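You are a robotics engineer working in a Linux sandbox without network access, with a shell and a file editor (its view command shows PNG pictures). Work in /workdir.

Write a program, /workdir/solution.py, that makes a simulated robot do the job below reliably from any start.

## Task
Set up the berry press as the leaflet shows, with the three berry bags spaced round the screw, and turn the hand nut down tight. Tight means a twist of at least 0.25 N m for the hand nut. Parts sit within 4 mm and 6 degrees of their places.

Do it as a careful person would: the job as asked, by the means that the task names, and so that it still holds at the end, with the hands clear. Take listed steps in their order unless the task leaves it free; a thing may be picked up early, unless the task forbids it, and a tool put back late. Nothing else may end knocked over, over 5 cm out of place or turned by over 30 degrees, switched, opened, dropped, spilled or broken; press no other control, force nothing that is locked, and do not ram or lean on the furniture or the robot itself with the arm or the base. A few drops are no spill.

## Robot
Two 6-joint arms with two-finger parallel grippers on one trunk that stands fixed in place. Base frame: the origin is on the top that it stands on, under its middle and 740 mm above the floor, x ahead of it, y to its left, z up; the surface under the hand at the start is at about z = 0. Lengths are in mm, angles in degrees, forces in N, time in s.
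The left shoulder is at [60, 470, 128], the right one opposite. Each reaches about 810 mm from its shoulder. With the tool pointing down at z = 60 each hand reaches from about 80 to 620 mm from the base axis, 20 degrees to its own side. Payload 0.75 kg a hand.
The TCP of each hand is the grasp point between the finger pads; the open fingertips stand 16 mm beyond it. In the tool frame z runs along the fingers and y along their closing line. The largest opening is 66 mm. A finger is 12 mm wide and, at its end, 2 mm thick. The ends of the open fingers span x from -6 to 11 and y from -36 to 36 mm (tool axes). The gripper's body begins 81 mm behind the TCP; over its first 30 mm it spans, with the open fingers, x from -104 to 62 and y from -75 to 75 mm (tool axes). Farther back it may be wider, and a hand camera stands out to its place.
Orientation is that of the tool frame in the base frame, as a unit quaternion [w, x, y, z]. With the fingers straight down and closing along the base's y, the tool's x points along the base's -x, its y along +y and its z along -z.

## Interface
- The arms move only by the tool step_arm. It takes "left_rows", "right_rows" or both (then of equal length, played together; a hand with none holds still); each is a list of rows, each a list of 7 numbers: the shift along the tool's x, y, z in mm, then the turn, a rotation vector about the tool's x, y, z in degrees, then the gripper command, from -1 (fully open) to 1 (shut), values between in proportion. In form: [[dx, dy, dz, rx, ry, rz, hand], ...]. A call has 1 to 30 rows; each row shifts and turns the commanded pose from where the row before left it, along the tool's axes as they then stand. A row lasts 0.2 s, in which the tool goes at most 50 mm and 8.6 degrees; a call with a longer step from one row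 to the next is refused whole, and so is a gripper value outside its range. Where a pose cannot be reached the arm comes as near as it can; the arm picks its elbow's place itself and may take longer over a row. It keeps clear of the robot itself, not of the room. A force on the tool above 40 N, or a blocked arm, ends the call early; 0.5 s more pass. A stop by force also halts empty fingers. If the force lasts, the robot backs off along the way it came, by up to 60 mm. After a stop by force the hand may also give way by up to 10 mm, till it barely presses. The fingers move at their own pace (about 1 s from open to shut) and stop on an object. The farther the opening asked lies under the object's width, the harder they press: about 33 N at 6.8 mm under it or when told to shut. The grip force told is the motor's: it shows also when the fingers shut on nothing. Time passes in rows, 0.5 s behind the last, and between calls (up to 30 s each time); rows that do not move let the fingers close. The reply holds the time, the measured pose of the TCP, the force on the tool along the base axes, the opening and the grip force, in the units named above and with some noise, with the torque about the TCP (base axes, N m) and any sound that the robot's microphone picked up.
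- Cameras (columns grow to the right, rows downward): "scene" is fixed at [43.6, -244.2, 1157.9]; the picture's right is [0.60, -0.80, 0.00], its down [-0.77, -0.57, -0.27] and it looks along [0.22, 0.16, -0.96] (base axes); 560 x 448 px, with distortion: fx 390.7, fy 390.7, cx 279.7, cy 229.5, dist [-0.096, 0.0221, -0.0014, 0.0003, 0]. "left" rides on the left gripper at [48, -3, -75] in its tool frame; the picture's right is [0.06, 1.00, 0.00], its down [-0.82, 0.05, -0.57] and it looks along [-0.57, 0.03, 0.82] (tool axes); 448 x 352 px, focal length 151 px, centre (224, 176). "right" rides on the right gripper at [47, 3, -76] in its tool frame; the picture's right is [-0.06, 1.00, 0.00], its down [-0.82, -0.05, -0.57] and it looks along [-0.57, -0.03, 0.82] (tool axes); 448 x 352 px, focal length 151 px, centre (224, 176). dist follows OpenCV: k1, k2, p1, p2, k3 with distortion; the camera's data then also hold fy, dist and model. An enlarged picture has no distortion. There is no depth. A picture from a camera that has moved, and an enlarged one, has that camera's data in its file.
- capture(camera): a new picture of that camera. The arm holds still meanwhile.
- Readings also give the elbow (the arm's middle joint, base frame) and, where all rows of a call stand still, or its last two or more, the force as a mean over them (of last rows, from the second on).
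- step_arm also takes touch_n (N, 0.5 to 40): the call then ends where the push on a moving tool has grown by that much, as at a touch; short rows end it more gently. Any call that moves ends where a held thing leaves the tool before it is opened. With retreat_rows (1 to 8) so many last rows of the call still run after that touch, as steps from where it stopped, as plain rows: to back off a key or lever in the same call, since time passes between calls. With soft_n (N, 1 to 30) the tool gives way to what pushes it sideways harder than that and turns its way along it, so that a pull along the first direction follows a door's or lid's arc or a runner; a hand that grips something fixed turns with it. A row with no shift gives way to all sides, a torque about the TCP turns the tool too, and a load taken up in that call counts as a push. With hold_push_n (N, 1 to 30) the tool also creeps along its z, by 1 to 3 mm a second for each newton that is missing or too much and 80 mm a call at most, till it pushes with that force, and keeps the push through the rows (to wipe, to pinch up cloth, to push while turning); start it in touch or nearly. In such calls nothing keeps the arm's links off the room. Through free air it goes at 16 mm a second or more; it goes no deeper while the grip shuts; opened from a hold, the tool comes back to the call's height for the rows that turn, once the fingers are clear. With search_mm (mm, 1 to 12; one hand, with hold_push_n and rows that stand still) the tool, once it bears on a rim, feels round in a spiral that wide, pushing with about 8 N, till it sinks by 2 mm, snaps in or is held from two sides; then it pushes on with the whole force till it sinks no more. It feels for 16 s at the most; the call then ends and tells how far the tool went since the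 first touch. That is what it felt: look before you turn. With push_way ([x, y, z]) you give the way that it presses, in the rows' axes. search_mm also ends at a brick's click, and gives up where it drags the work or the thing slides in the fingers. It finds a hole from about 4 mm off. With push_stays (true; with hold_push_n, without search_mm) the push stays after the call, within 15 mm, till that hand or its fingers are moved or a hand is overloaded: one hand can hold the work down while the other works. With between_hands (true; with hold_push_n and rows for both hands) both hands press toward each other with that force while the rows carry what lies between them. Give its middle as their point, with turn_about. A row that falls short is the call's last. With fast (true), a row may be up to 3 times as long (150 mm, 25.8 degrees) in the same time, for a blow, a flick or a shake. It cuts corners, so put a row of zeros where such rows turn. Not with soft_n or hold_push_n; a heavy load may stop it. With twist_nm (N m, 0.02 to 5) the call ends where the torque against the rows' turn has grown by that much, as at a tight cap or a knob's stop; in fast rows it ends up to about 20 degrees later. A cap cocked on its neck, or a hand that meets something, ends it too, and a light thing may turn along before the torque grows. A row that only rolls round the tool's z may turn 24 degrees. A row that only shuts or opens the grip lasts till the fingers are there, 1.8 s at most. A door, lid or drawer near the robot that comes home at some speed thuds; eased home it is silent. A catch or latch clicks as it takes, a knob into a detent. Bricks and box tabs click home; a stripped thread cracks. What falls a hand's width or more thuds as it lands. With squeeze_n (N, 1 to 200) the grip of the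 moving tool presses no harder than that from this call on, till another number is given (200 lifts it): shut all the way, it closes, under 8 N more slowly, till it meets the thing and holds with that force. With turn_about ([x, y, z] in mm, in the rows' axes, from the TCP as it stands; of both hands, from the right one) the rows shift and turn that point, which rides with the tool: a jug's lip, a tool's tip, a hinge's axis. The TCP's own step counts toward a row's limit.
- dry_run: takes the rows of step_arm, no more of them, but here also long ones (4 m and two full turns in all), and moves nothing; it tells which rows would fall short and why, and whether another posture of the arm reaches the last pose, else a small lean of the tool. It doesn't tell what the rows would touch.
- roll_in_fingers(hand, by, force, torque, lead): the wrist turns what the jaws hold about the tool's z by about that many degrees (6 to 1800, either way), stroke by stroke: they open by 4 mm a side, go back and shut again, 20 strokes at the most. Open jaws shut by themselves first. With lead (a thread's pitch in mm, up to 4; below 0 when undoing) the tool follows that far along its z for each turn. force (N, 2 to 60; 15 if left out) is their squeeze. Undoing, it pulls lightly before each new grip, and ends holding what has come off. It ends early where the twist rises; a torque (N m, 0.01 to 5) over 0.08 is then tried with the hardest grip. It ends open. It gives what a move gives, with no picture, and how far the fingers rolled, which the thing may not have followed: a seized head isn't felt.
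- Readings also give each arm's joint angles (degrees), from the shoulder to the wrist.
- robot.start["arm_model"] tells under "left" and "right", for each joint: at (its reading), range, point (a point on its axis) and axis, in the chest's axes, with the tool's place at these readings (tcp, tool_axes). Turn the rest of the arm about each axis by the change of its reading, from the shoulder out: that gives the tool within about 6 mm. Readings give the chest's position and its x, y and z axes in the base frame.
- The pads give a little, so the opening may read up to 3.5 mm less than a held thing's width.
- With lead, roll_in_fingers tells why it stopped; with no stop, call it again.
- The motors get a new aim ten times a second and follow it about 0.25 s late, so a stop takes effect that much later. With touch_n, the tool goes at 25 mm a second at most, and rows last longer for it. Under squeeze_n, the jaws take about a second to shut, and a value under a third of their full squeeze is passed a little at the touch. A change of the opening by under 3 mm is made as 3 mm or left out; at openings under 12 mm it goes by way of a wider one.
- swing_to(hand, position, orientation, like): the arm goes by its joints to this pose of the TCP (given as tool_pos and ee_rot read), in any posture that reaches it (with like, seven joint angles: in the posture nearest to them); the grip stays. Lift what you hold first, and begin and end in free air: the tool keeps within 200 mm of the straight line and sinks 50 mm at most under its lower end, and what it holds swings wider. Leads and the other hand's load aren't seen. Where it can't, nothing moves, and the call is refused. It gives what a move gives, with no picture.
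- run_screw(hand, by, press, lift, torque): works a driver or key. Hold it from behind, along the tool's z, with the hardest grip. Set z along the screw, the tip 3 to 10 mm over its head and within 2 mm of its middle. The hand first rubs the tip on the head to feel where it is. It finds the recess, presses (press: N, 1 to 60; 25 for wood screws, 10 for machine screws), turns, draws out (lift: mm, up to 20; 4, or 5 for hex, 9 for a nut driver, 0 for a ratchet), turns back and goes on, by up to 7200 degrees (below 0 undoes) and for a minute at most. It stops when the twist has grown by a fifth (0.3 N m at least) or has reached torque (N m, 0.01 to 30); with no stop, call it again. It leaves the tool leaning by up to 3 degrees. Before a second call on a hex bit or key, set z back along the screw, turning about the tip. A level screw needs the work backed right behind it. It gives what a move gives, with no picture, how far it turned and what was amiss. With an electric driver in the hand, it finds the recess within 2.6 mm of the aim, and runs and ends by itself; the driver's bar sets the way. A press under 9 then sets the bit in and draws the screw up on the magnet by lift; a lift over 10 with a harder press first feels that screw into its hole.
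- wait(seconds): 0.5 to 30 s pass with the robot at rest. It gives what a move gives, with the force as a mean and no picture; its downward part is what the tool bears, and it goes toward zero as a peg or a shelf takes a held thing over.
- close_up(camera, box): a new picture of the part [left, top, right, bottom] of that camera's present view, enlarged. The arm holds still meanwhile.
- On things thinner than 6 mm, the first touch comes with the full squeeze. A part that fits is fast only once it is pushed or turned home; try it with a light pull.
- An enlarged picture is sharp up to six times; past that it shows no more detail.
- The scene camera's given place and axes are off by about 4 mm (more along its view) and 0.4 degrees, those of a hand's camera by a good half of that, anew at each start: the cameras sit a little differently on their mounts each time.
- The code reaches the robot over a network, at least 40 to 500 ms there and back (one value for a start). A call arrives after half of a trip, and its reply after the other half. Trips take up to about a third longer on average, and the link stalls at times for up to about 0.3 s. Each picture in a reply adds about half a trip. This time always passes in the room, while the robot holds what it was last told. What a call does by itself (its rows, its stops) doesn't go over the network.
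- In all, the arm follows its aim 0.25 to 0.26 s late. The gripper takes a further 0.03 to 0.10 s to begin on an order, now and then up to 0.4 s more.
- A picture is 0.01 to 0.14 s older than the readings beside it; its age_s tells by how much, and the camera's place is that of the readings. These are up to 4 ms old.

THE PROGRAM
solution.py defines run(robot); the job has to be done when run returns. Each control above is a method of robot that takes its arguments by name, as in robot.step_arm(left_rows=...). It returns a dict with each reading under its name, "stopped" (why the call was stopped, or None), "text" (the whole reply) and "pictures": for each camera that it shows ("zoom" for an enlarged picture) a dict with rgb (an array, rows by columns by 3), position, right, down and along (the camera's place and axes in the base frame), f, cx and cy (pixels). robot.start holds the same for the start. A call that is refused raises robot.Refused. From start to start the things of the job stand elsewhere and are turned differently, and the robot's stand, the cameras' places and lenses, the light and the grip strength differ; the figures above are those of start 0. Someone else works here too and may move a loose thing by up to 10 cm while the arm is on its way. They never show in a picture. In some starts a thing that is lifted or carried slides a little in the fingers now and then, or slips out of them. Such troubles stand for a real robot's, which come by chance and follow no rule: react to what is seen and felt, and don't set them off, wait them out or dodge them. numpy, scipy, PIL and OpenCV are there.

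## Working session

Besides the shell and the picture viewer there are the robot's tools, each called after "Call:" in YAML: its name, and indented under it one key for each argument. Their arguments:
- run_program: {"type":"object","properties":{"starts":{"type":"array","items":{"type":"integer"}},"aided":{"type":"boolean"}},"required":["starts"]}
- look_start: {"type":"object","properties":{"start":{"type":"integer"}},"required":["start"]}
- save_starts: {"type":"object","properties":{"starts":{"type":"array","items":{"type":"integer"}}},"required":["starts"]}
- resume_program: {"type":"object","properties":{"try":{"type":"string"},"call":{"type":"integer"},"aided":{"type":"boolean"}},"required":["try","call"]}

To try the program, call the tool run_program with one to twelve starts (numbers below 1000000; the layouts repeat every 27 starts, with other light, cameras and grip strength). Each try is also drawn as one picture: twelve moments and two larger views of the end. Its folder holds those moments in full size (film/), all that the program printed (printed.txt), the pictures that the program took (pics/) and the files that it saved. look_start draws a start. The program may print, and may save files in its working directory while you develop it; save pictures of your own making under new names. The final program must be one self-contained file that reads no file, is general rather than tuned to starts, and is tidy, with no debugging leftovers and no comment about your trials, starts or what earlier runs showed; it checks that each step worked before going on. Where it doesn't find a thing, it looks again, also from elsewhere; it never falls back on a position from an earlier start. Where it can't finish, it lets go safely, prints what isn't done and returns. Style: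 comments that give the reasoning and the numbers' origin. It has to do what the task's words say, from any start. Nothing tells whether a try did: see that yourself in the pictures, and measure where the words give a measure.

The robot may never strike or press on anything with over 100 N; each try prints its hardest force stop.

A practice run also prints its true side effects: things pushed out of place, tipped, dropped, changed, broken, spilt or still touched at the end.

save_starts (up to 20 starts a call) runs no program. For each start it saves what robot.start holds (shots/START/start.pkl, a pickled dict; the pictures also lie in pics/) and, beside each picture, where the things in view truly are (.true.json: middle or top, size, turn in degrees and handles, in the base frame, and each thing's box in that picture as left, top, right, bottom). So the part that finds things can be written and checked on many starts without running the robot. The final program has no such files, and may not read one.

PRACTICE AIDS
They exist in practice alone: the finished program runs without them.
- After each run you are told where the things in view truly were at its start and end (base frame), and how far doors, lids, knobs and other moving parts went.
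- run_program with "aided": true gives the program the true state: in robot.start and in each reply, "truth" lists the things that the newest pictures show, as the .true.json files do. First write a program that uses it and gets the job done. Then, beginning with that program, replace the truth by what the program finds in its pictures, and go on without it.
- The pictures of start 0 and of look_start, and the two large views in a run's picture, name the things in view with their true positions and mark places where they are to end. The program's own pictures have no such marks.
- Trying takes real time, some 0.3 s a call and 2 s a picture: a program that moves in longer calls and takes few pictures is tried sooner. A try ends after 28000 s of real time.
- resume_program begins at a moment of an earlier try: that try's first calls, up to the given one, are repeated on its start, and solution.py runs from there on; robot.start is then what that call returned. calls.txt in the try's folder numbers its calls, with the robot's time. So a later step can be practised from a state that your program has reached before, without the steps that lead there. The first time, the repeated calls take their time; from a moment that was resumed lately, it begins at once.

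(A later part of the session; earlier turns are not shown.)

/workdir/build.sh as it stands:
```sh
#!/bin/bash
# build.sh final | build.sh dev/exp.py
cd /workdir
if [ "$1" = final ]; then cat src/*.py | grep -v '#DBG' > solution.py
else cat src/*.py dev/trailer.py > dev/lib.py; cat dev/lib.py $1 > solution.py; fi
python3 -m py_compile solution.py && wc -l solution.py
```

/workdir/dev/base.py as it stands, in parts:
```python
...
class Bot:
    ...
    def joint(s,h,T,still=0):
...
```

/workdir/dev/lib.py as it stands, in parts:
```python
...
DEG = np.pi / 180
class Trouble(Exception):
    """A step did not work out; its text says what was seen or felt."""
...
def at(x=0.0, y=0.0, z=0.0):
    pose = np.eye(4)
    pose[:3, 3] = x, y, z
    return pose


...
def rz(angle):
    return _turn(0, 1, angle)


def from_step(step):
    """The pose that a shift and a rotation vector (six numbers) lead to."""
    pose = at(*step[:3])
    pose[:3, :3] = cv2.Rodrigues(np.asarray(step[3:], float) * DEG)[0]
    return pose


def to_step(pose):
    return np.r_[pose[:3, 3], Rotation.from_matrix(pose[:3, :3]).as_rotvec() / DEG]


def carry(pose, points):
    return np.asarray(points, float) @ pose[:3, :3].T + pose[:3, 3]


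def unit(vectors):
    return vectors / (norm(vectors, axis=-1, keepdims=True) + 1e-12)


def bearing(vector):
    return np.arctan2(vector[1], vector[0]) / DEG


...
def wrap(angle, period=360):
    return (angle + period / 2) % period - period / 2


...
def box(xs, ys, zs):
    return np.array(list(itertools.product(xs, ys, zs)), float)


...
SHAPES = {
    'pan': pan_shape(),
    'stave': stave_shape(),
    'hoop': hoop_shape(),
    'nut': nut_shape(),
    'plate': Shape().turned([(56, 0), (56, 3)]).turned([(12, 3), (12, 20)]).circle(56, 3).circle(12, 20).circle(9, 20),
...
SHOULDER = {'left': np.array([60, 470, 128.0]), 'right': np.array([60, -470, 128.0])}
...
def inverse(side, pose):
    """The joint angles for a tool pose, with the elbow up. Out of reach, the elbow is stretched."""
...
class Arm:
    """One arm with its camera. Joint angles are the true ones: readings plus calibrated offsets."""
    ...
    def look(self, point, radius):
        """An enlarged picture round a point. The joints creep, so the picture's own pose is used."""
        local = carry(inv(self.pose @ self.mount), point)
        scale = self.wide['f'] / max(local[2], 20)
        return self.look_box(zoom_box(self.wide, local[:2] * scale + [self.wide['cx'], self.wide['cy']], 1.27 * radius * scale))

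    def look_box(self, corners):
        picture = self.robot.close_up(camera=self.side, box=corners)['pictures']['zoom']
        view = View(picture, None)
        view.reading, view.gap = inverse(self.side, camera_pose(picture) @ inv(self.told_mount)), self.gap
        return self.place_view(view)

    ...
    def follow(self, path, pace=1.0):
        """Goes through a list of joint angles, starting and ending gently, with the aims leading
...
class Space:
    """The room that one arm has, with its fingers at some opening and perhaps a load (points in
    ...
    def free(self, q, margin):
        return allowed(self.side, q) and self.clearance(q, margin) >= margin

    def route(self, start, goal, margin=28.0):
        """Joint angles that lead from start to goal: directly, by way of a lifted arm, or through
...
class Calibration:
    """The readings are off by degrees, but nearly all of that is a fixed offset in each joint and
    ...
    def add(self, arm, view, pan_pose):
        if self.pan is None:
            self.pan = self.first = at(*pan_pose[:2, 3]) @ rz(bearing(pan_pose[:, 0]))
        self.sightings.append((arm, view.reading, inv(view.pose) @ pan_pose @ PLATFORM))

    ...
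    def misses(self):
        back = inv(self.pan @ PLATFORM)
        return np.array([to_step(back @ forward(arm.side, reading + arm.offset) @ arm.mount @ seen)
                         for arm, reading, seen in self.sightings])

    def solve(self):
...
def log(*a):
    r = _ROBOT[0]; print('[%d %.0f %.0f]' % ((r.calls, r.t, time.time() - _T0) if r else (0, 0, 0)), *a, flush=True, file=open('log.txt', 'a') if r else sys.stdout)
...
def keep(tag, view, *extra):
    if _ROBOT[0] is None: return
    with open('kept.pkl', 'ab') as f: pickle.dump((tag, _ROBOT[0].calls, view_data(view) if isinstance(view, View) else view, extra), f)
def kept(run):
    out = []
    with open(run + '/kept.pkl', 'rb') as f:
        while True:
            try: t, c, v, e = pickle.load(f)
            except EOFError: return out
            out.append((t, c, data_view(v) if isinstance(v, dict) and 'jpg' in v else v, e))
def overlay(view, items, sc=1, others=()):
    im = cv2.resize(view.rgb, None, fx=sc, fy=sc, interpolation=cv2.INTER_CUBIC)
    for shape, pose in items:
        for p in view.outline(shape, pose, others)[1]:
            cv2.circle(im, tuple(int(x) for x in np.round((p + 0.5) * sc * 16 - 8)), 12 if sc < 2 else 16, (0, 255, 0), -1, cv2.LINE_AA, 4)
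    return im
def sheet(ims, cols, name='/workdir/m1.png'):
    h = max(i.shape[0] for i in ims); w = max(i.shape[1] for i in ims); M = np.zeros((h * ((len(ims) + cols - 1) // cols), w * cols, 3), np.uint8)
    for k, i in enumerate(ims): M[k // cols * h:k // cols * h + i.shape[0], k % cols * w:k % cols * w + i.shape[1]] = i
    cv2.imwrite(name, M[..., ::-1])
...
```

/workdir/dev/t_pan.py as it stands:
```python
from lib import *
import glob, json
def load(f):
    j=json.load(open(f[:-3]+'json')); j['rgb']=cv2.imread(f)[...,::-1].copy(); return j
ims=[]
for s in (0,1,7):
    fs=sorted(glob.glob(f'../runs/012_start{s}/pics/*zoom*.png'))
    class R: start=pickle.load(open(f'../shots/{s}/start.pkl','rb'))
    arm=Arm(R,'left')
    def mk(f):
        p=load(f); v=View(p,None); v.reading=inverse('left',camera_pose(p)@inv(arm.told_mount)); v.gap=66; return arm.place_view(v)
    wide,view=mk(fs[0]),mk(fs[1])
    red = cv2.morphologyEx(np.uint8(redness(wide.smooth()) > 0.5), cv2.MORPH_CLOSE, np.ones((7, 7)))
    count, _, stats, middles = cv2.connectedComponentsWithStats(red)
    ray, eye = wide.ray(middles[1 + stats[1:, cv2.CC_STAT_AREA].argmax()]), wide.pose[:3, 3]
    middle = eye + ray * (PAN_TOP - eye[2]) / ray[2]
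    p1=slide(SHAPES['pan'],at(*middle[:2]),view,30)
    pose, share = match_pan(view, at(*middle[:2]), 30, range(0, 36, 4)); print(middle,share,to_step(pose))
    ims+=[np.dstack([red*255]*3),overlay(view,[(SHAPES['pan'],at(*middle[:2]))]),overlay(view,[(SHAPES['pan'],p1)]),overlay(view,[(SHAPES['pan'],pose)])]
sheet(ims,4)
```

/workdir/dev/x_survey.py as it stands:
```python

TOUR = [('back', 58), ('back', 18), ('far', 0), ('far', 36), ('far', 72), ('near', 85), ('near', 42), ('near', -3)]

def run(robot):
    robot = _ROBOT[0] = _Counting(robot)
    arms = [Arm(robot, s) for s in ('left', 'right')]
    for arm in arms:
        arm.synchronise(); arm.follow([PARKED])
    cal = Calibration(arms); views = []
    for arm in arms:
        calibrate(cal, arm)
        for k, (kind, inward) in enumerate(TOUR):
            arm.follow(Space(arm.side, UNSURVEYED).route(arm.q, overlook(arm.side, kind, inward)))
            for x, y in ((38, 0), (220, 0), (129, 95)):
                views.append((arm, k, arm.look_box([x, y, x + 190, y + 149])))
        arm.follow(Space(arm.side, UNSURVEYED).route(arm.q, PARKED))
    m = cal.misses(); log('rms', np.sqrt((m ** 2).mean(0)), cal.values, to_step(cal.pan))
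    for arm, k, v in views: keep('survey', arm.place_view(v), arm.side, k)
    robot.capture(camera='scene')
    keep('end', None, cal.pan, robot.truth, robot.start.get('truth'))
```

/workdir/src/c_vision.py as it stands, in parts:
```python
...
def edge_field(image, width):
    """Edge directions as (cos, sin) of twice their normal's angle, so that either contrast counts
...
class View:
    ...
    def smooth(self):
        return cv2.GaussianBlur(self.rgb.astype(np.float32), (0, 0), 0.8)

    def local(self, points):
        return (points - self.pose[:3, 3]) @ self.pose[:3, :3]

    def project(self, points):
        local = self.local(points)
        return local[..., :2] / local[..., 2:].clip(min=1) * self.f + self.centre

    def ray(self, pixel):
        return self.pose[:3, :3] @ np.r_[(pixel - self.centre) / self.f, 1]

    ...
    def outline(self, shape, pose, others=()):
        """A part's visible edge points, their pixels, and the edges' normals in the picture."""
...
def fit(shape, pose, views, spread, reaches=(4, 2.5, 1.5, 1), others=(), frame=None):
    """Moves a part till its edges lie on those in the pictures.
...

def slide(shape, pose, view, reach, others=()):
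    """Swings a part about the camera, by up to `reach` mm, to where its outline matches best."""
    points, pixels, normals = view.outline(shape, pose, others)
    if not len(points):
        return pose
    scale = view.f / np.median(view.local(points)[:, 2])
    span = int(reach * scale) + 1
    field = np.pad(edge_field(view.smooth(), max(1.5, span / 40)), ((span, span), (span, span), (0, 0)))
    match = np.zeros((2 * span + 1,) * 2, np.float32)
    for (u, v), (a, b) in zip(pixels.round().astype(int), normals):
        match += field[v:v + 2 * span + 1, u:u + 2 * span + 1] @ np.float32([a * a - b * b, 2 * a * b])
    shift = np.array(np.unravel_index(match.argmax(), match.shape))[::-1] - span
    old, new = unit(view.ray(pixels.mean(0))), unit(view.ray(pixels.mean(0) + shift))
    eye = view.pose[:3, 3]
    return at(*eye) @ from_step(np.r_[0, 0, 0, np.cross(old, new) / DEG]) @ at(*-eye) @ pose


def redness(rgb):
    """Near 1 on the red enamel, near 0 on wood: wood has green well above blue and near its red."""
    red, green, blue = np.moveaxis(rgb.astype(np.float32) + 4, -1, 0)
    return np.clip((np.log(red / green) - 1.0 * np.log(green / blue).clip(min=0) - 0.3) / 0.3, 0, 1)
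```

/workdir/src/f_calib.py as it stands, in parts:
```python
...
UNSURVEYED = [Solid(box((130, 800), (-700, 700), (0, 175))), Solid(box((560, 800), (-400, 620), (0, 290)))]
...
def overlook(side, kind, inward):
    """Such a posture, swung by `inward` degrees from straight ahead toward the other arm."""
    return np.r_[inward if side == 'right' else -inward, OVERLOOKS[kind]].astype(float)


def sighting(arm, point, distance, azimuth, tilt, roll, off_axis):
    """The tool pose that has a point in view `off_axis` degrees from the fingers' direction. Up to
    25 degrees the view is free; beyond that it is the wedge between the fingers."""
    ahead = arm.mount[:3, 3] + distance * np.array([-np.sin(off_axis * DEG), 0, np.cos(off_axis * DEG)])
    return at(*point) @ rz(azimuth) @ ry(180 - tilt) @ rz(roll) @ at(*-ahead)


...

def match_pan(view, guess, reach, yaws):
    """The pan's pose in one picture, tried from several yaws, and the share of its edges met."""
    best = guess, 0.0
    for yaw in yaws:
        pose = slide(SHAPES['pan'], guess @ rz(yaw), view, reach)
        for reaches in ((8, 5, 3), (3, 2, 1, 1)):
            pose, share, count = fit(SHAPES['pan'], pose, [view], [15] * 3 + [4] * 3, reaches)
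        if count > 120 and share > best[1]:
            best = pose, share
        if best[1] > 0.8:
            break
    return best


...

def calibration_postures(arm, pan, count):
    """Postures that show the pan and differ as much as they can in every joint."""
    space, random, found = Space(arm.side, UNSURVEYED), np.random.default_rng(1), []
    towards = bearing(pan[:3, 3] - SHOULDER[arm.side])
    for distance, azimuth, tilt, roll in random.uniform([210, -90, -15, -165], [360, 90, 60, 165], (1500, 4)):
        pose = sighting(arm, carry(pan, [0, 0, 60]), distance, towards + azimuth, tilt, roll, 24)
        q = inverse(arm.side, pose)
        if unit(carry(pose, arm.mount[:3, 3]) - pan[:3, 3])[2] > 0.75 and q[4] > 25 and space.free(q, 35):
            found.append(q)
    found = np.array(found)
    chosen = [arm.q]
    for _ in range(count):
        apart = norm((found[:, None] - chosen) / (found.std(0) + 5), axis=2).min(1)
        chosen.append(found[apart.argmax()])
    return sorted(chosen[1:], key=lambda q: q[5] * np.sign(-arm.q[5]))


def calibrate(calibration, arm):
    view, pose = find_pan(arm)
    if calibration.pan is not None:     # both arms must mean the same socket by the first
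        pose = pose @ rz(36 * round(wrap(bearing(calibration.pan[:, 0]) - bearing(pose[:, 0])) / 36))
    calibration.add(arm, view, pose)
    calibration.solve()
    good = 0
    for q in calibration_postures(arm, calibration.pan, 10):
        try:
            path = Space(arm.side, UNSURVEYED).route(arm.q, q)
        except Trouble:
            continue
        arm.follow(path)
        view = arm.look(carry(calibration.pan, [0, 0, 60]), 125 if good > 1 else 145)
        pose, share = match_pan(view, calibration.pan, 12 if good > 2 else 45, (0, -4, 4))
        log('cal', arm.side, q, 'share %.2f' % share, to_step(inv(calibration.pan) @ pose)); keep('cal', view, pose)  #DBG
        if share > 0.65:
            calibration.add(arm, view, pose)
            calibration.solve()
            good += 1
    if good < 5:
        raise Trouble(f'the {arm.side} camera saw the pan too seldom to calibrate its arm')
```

View /workdir/m1.png

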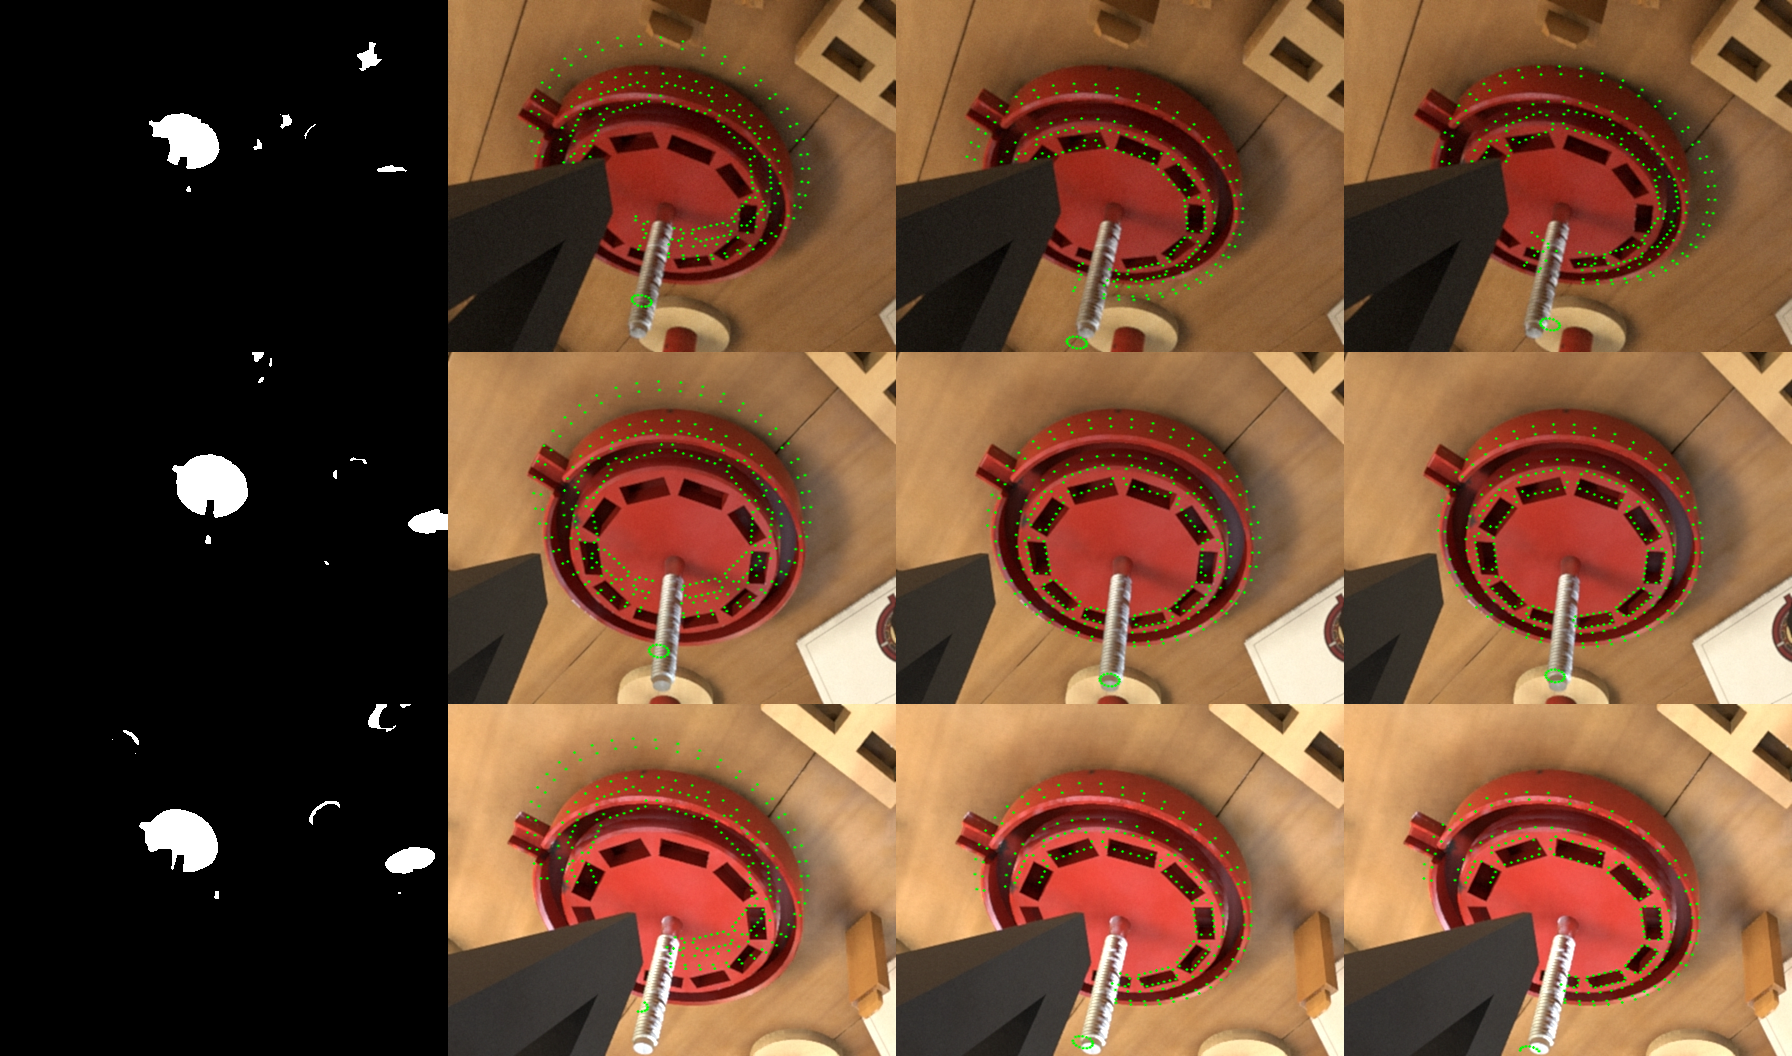

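```bash
cd /workdir; python3 - <<'E'
s=open('src/c_vision.py').read()
a=s.index('def slide'); b=s.index('def redness')
s=s[:a]+'''def slide(shape, poses, view, reach, others=()):
    """Swings each of several guesses about the camera, by up to `reach` mm, to where its outline
    matches the picture best. Returns them with the best match first."""
    eye, found = view.pose[:3, 3], []
    span = int(reach * view.f / max(view.local(poses[0][:3, 3])[2], 60)) + 1
    field = np.pad(edge_field(view.smooth(), max(1.5, span / 40)), ((span, span), (span, span), (0, 0)))
    for pose in poses:
        _, pixels, normals = view.outline(shape, pose, others)
        if len(pixels):
            match = np.zeros((2 * span + 1,) * 2, np.float32)
            for (u, v), (a, b) in zip(pixels.round().astype(int), normals):
                match += field[v:v + 2 * span + 1, u:u + 2 * span + 1] @ np.float32([a * a - b * b, 2 * a * b])
            shift = np.array(np.unravel_index(match.argmax(), match.shape))[::-1] - span
            swing = np.cross(unit(view.ray(pixels.mean(0))), unit(view.ray(pixels.mean(0) + shift))) / DEG
            found.append((match.max() / (len(pixels) + 10), at(*eye) @ from_step(np.r_[0, 0, 0, swing]) @ at(*-eye) @ pose))
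    return [pose for _, pose in sorted(found, key=lambda pair: -pair[0])]


'''+s[b:]
open('src/c_vision.py','w').write(s)
s=open('src/f_calib.py').read()
a=s.index('def match_pan'); b=s.index('def calibration_postures')
s=s[:a]+'''def match_pan(view, guess, reach, yaws=(0,), depths=(0,)):
    """The pan's pose in one picture, tried from several yaws and distances, and the share of its
    edge points met."""
    away = unit(guess[:3, 3] - view.pose[:3, 3])
    guesses = [at(*away * depth) @ guess @ rz(yaw) for yaw in yaws for depth in depths]
    best = guess, 0.0
    for pose in slide(SHAPES['pan'], guesses, view, reach)[:4]:
        for reaches in ((5, 3, 3), (2, 1.5, 1, 1)):
            pose, share, count = fit(SHAPES['pan'], pose, [view], [15] * 3 + [4] * 3, reaches)
        if count > 120 and share > best[1]:
            best = pose, share
        if best[1] > 0.83:
            break
    return best


def pan_postures(arm, middle, count):
    """Random postures clear of the table in which the camera looks steeply down on the pan."""
    space, found = Space(arm.side, UNSURVEYED), []
    towards = bearing(middle - SHOULDER[arm.side])
    choices = np.random.default_rng(1).uniform([210, -90, -15, -165], [360, 90, 60, 165], (count, 4))
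    for distance, azimuth, tilt, roll in choices:
        pose = sighting(arm, [*middle[:2], 60], distance, towards + azimuth, tilt, roll, 22)
        q, steepness = inverse(arm.side, pose), unit(carry(pose, arm.mount[:3, 3]) - middle)[2]
        if steepness > 0.75 and q[4] > 25 and space.free(q, 35):
            found.append((steepness, q))
    return found


def find_pan(arm):
    """The largest red patch on the table is the pan. Its sockets give the yaw but for tenths of a
    turn, and the spout, which one of them faces, the rest."""
    for kind, inward in (('far', 57), ('far', 42), ('back', 70)):
        arm.follow(Space(arm.side, UNSURVEYED).route(arm.q, overlook(arm.side, kind, inward)))
        wide = arm.look_box([0, 0, *arm.wide['rgb'].shape[1::-1]])
        table = np.mgrid[100:560:4, -320:320:4, 30:31].reshape(3, 115, 160).transpose(1, 2, 0)
        red = cv2.remap(redness(wide.smooth()), np.float32(wide.project(table)), None, cv2.INTER_LINEAR)
        red = cv2.GaussianBlur(red, (0, 0), 15)
        middle = table[np.unravel_index(red.argmax(), red.shape)]
        postures = pan_postures(arm, middle, 300) if red.max() > 0.3 else []
        if not postures:
            continue
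        above = max(postures, key=lambda pair: pair[0] - abs(pair[1] - arm.q).max() / 600)[1]
        arm.follow(Space(arm.side, UNSURVEYED).route(arm.q, above))
        view = arm.look(middle, 165)
        pose, share = match_pan(view, at(*middle[:2]), 65, range(0, 36, 6), (0, -14, 14, -28, 28))
        log('first', arm.side, middle, red.max(), above, 'share %.2f' % share, to_step(pose)); keep('first', view, pose)  #DBG
        if share > 0.7:
            spouts = [view.project(carry(pose @ rz(36 * k), box((110, 118), (-6, 0, 6), (35,)))) for k in range(10)]
            reds = cv2.remap(redness(view.smooth()), np.float32(spouts), None, cv2.INTER_LINEAR).mean(1)
            return view, pose @ rz(36 * reds.argmax())
    raise Trouble('the pan was not found')


'''+s[b:]
a=s.index('def calibration_postures'); b=s.index("    chosen = [arm.q]")
s=s[:a]+'''def calibration_postures(arm, pan, count):
    """Postures that show the pan and differ as much as they can in every joint."""
    found = np.array([q for _, q in pan_postures(arm, pan[:3, 3], 1500)])
'''+s[b:]
s=s.replace("pose, share = match_pan(view, calibration.pan, 12 if good > 2 else 45, (0, -4, 4))","pose, share = match_pan(view, calibration.pan, 12) if good > 2 else match_pan(view, calibration.pan, 45, (0, -4, 4), (0, -12, 12))")
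s=s.replace("if share > 0.65:","if share > 0.7:")
open('src/f_calib.py','w').write(s)
E
./build.sh dev/x_survey.py; cd dev; sed -i 's/    p1=slide.*/    p1=at()/; s/30, range(0, 36, 4))/65, range(0, 36, 6),(0,-14,14,-28,28))/' t_pan.py; time python3 t_pan.py
```

```text
860 solution.py
[280.73 -45.68  46.1 ] 0.5104602510460251 [295.2  -90.41   4.47  -5.09  -0.36  30.59]
[320.13  12.23  46.1 ] 0.9201277955271565 [339.46 -14.5    5.37  -0.93  -0.74  -2.77]
[266.17 -38.06  46.1 ] 0.9067796610169492 [280.97 -67.73  14.22  -2.4    0.2   -0.59]
real	0m1.399s
user	0m1.476s
sys	0m0.102s
```

Call:
run_program:
  starts: [0,8]
  aided: true

```text
start 0: the program ran to its end; ended at 180 s after 121 calls; force stops 0; side effects: none; picture: runs/013_start0/film.png
truly, at the start (base frame, mm): press pan middle [287.0, -86.0, 85.0], turned -99.0 degrees; drain plate middle [570.0, -397.0, 10.0], turned -9.0 degrees; berry bag middle [474.0, 40.0, 25.0], turned -90.0 degrees; berry bag middle [470.0, 147.0, 25.0], turned -45.0 degrees; stave middle [147.0, 97.0, 54.0], turned -104.0 degrees; stave middle [227.0, 231.0, 54.0], turned -57.0 degrees; stave middle [282.0, 250.0, 54.0], turned 133.0 degrees; stave middle [485.0, 225.0, 54.0], turned 1.0 degrees; stave middle [107.0, 233.0, 54.0], turned -170.0 degrees; stave middle [231.0, 82.0, 54.0], turned -79.0 degrees; stave middle [297.0, 379.0, 54.0], turned -156.0 degrees; stave middle [252.0, 128.0, 54.0], turned 26.0 degrees; stave middle [68.0, 298.0, 54.0], turned 167.0 degrees; stave middle [204.0, 128.0, 54.0], turned 111.0 degrees; hoop middle [258.0, -500.0, 8.0], turned -147.0 degrees; ram middle [407.0, -296.0, 28.0], turned -94.0 degrees
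truly, at the end (base frame, mm): press pan middle [287.0, -86.0, 85.0], turned -99.0 degrees; drain plate middle [570.0, -397.0, 10.0], turned -9.0 degrees; berry bag middle [474.0, 40.0, 25.0], turned -90.0 degrees; berry bag middle [470.0, 147.0, 25.0], turned -45.0 degrees; berry bag middle [478.0, 327.0, 25.0], turned 120.0 degrees; stave middle [147.0, 97.0, 54.0], turned -104.0 degrees; stave middle [227.0, 231.0, 54.0], turned -57.0 degrees; stave middle [282.0, 250.0, 54.0], turned 133.0 degrees; stave middle [485.0, 225.0, 54.0], turned 1.0 degrees; stave middle [107.0, 233.0, 54.0], turned -170.0 degrees; stave middle [231.0, 82.0, 54.0], turned -79.0 degrees; stave middle [297.0, 379.0, 54.0], turned -156.0 degrees; stave middle [252.0, 128.0, 54.0], turned 26.0 degrees; stave middle [68.0, 298.0, 54.0], turned 167.0 degrees; stave middle [204.0, 128.0, 54.0], turned 111.0 degrees; hoop middle [258.0, -500.0, 8.0], turned -147.0 degrees

start 8: the program ran to its end; ended at 186 s after 121 calls; force stops 0; side effects: none; picture: runs/013_start8/film.png
truly, at the start (base frame, mm): press pan middle [283.0, 46.0, 85.0], turned -91.0 degrees; drain plate middle [427.0, -336.0, 10.0], turned -165.0 degrees; berry bag middle [240.0, -98.0, 25.0], turned 1.0 degrees; berry bag middle [218.0, 267.0, 25.0], turned 7.0 degrees; berry bag middle [128.0, 222.0, 25.0], turned 76.0 degrees; stave middle [190.0, 347.0, 7.0], turned -42.0 degrees; stave middle [427.0, 274.0, 54.0], turned -71.0 degrees; stave middle [313.0, 492.0, 54.0], turned 178.0 degrees; stave middle [456.0, 139.0, 54.0], turned -78.0 degrees; stave middle [179.0, 458.0, 54.0], turned -176.0 degrees; stave middle [246.0, 397.0, 54.0], turned -127.0 degrees; stave middle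 [208.0, 194.0, 54.0], turned 113.0 degrees; stave middle [46.0, 301.0, 54.0], turned 15.0 degrees; stave middle [422.0, 331.0, 54.0], turned -103.0 degrees; stave middle [230.0, 532.0, 54.0], turned 106.0 degrees; hoop middle [133.0, -267.0, 8.0], turned 30.0 degrees
truly, at the end (base frame, mm): press pan middle [283.0, 46.0, 85.0], turned -91.0 degrees; drain plate middle [427.0, -336.0, 10.0], turned -165.0 degrees; berry bag middle [240.0, -98.0, 25.0], turned 1.0 degrees; berry bag middle [218.0, 267.0, 25.0], turned 7.0 degrees; berry bag middle [128.0, 222.0, 25.0], turned 76.0 degrees; stave middle [190.0, 347.0, 7.0], turned -42.0 degrees; stave middle [427.0, 274.0, 54.0], turned -71.0 degrees; stave middle [313.0, 492.0, 54.0], turned 178.0 degrees; stave middle [456.0, 139.0, 54.0], turned -78.0 degrees; stave middle [179.0, 458.0, 54.0], turned -176.0 degrees; stave middle [246.0, 397.0, 54.0], turned -127.0 degrees; stave middle [208.0, 194.0, 54.0], turned 113.0 degrees; stave middle [46.0, 301.0, 54.0], turned 15.0 degrees; stave middle [422.0, 331.0, 54.0], turned -103.0 degrees; stave middle [230.0, 532.0, 54.0], turned 106.0 degrees; hoop middle [133.0, -267.0, 8.0], turned 30.0 degrees
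```

```bash
cd /workdir; grep -h -E "first|rms" runs/013*/log.txt; grep -h -o "share ...." runs/013*/log.txt | tr -d 'share' | tr '\n' ' '
```

```text
[8 14 12] first left [300 -68  30] 0.67920727 [-74.13  21.83  48.21  15.9  101.62  28.51] share 0.90 [295.64 -83.73  -5.08   0.35   0.18  27.38]
[66 98 82] first right [280 -40  30] 0.7732597 [ 64.48  25.01  47.8    2.81 112.83  33.7 ] share 0.86 [279.66 -50.88   0.5    4.95   0.33  27.96]
[120 179 150] rms [0.61 0.47 0.56 0.18 0.21 0.12] [-0.96 -0.16 -0.05  0.01 -0.01  0.06  1.66  2.92 -0.04 -0.08  0.21  0.12  0.34  0.4   0.21 -3.44  3.66  0.99 -0.92 -0.02  0.06 -0.04 -0.01  0.02  6.3  -8.14 -0.99] [288.63 -91.28   0.     0.     0.   -81.61]
[8 12 11] first left [292  44  30] 0.7237048 [-59.16  26.33  45.57   2.91 113.69  34.47] share 0.91 [295.37  40.56  -2.99  -0.16  -1.38  -2.02]
[66 101 82] first right [308  24  30] 0.72822934 [62.71 25.24 50.81  5.68 99.49 37.9 ] share 0.90 [298.12  37.81  -6.66  -2.04  -0.32  30.82]
[120 185 152] rms [0.17 0.3  0.35 0.19 0.19 0.07] [ 0.54 -0.12  0.26 -0.8   0.69 -0.74  1.32  0.98 -3.52  0.04 -0.08 -0.08 -0.69 -0.67  0.81  1.84 -0.59 -4.4   0.07  4.7  -0.97 -0.1  -0.01 -0.07  3.56 -6.07  1.04] [292.03  46.75   0.     0.     0.   179.02]
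 0.90  0.90  0.91  0.88  0.87  0.87  0.90  0.91  0.89  0.90  0.92  0.86  0.91  0.89  0.91  0.90  0.88  0.90  0.90  0.91  0.91  0.91  0.91  0.91  0.94  0.93  0.91  0.90  0.88  0.93  0.89  0.87  0.92  0.90  0.94  0.92  0.89  0.89  0.91  0.86  0.88  0.91  0.89  0.91 
```

```bash
cd /workdir/dev; cat > t_cal.py <<'E'
from lib import *
import sys
run=sys.argv[1]; s=int(run.split('start')[1])
class R: start=pickle.load(open(f'../shots/{s}/start.pkl','rb'))
arms=[Arm(R,h) for h in ('left','right')]; K=kept('../runs/'+run); cal=Calibration(arms); n=-1
for t,c,v,e in K:
    if t=='first': n+=1
    if t in('first','cal'):
        p=e[0]
        if cal.pan is not None: p=p@rz(36*round(wrap(bearing(cal.pan[:,0])-bearing(p[:,0]))/36))
        cal.add(arms[n],v,p); cal.solve()
for i in range(2): cal.solve(); print(cal.values,to_step(cal.pan))
for (a,q,_),m in zip(cal.sightings,cal.misses()): print(a.side,q,m)
f=[k for k in K if k[0]=='first']; sheet([overlay(k[2],[(SHAPES['pan'],k[3][0])]) for k in f],2)
E
python3 t_cal.py 013_start0
```

```text
[-0.96 -0.16 -0.05  0.01 -0.01  0.08  1.66  2.93 -0.07 -0.08  0.21  0.12  0.32  0.39  0.21 -3.42  3.65  0.98 -0.97 -0.03  0.12 -0.03  0.01  0.03 -9.65 -3.44 -1.  ] [288.64 -91.22   0.     0.     0.    26.38]
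[-0.96 -0.16 -0.05  0.01 -0.01  0.08  1.66  2.93 -0.07 -0.08  0.21  0.12  0.32  0.39  0.21 -3.42  3.65  0.98 -0.97 -0.03  0.12 -0.03  0.01  0.03 -9.66 -3.44 -1.  ] [288.64 -91.22   0.     0.     0.    26.38]
left [-74.17  21.6   48.93  15.79 101.34  27.99] [ 0.1  -0.17 -0.26 -0.01 -0.06 -0.03]
left [-55.15  35.36  34.84 -15.37  88.07 166.54] [-0.12 -0.01 -0.1  -0.   -0.22  0.04]
left [-50.95   4.61  87.07 -18.72  53.53 146.92] [ 0.08 -0.04  0.2   0.1  -0.18  0.01]
left [-72.28   7.97  73.13  17.36  67.69 115.5 ] [ 0.    0.08  0.05  0.06 -0.02 -0.03]
left [-57.51  31.88  38.51 -10.16 104.14  19.2 ] [-0.34  0.03 -0.2  -0.04 -0.09  0.  ]
left [-55.19  11.45  68.86 -13.99  87.17   8.16] [-0.07  0.01  0.09  0.06 -0.09  0.02]
left [-47.39  34.53  45.62 -38.95  91.77 -87.52] [ 0.    0.12  0.44  0.11 -0.19  0.06]
left [ -68.8     6.72   73.8    -6.69   66.57 -123.59] [-0.13  0.06 -0.03  0.11  0.07  0.02]
left [ -74.85   35.28   28.75    3.97   95.08 -134.51] [ 0.36 -0.12 -0.35 -0.06 -0.01 -0.01]
left [ -79.01  -10.69  110.75   17.07   31.83 -152.14] [-0.    0.2   0.12  0.09  0.13 -0.02]
left [ -34.33    6.97   94.53  -55.19   58.27 -153.02] [ 0.09 -0.23  0.54  0.14 -0.11 -0.01]
right [ 64.45  25.13  47.95   2.77 112.74  33.54] [ 0.08  0.21 -0.92 -0.46  0.4  -0.  ]
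right [ 70.3  -19.34 108.31  -6.08  53.21 161.35] [ 0.37 -0.5   0.26 -0.   -0.13 -0.11]
right [ 27.3   12.24  67.38  41.52  92.58 135.66] [-0.85  0.85  0.31  0.4   0.04  0.  ]
right [ 15.78 -30.7  125.42  49.94  76.62  16.53] [-0.25 -0.9   0.66  0.57  0.14 -0.29]
right [ 87.03  -3.44  96.62 -36.9   79.21 -73.45] [-0.22  0.42  0.05  0.04  0.09  0.18]
right [  56.96  -23.09  103.77   -4.29   61.99 -123.29] [ 0.58 -0.58  0.14 -0.04  0.02 -0.03]
right [  27.59    6.35   75.8    27.51   85.22 -144.12] [-0.79  0.44  0.33  0.38  0.18  0.08]
right [  39.01   35.18   35.98   23.31  107.43 -152.77] [0.22 0.7  0.83 0.37 0.12 0.31]
right [  87.14  -45.01  135.97  -36.58   41.22 -154.3 ] [ 1.02  0.32  1.95 -0.09 -0.34 -0.08]
right [  66.88   17.41   58.92   -8.36   90.87 -161.72] [-0.2  -0.17 -0.51  0.09  0.07  0.15]
right [  35.04  -41.03  131.61   29.19   40.4  -165.36] [ 0.09 -2.47 -0.28  0.02  0.25 -0.29]
```

View /workdir/m1.png

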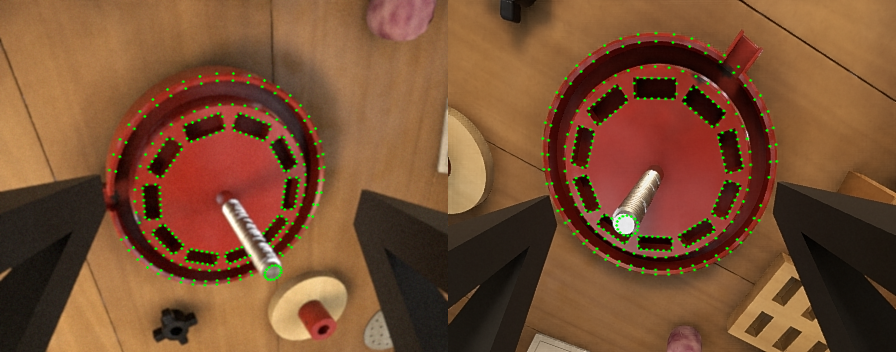

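```bash
cd /workdir; ls; cat build.sh; wc -l src/*.py dev/*.py
```

```text
__pycache__
build.sh
dev
m1.png
m2.png
m3.png
mont.py
pics
runs
shots
showstarts.py
solution.py
src
start0
#!/bin/bash
# build.sh final | build.sh dev/exp.py
cd /workdir
if [ "$1" = final ]; then cat src/*.py | grep -v '#DBG' > solution.py
else cat src/*.py dev/trailer.py > dev/lib.py; cat dev/lib.py $1 > solution.py; fi
python3 -m py_compile solution.py && wc -l solution.py
    78 src/a_base.py
   184 src/b_shapes.py
   151 src/c_vision.py
   164 src/d_arm.py
    69 src/e_world.py
   146 src/f_calib.py
    85 dev/base.py
   840 dev/lib.py
    22 dev/m_cal.py
    43 dev/m_cal2.py
    12 dev/m_creep.py
    15 dev/m_grip.py
    12 dev/m_hyst.py
    15 dev/m_hyst2.py
    16 dev/m_lag.py
    16 dev/m_lag2.py
    21 dev/m_pan.py
    12 dev/plot.py
     9 dev/showlog.py
    14 dev/t_cal.py
    20 dev/t_pan.py
    48 dev/trailer.py
    83 dev/vis0.py
    20 dev/x_survey.py
  2095 total
```

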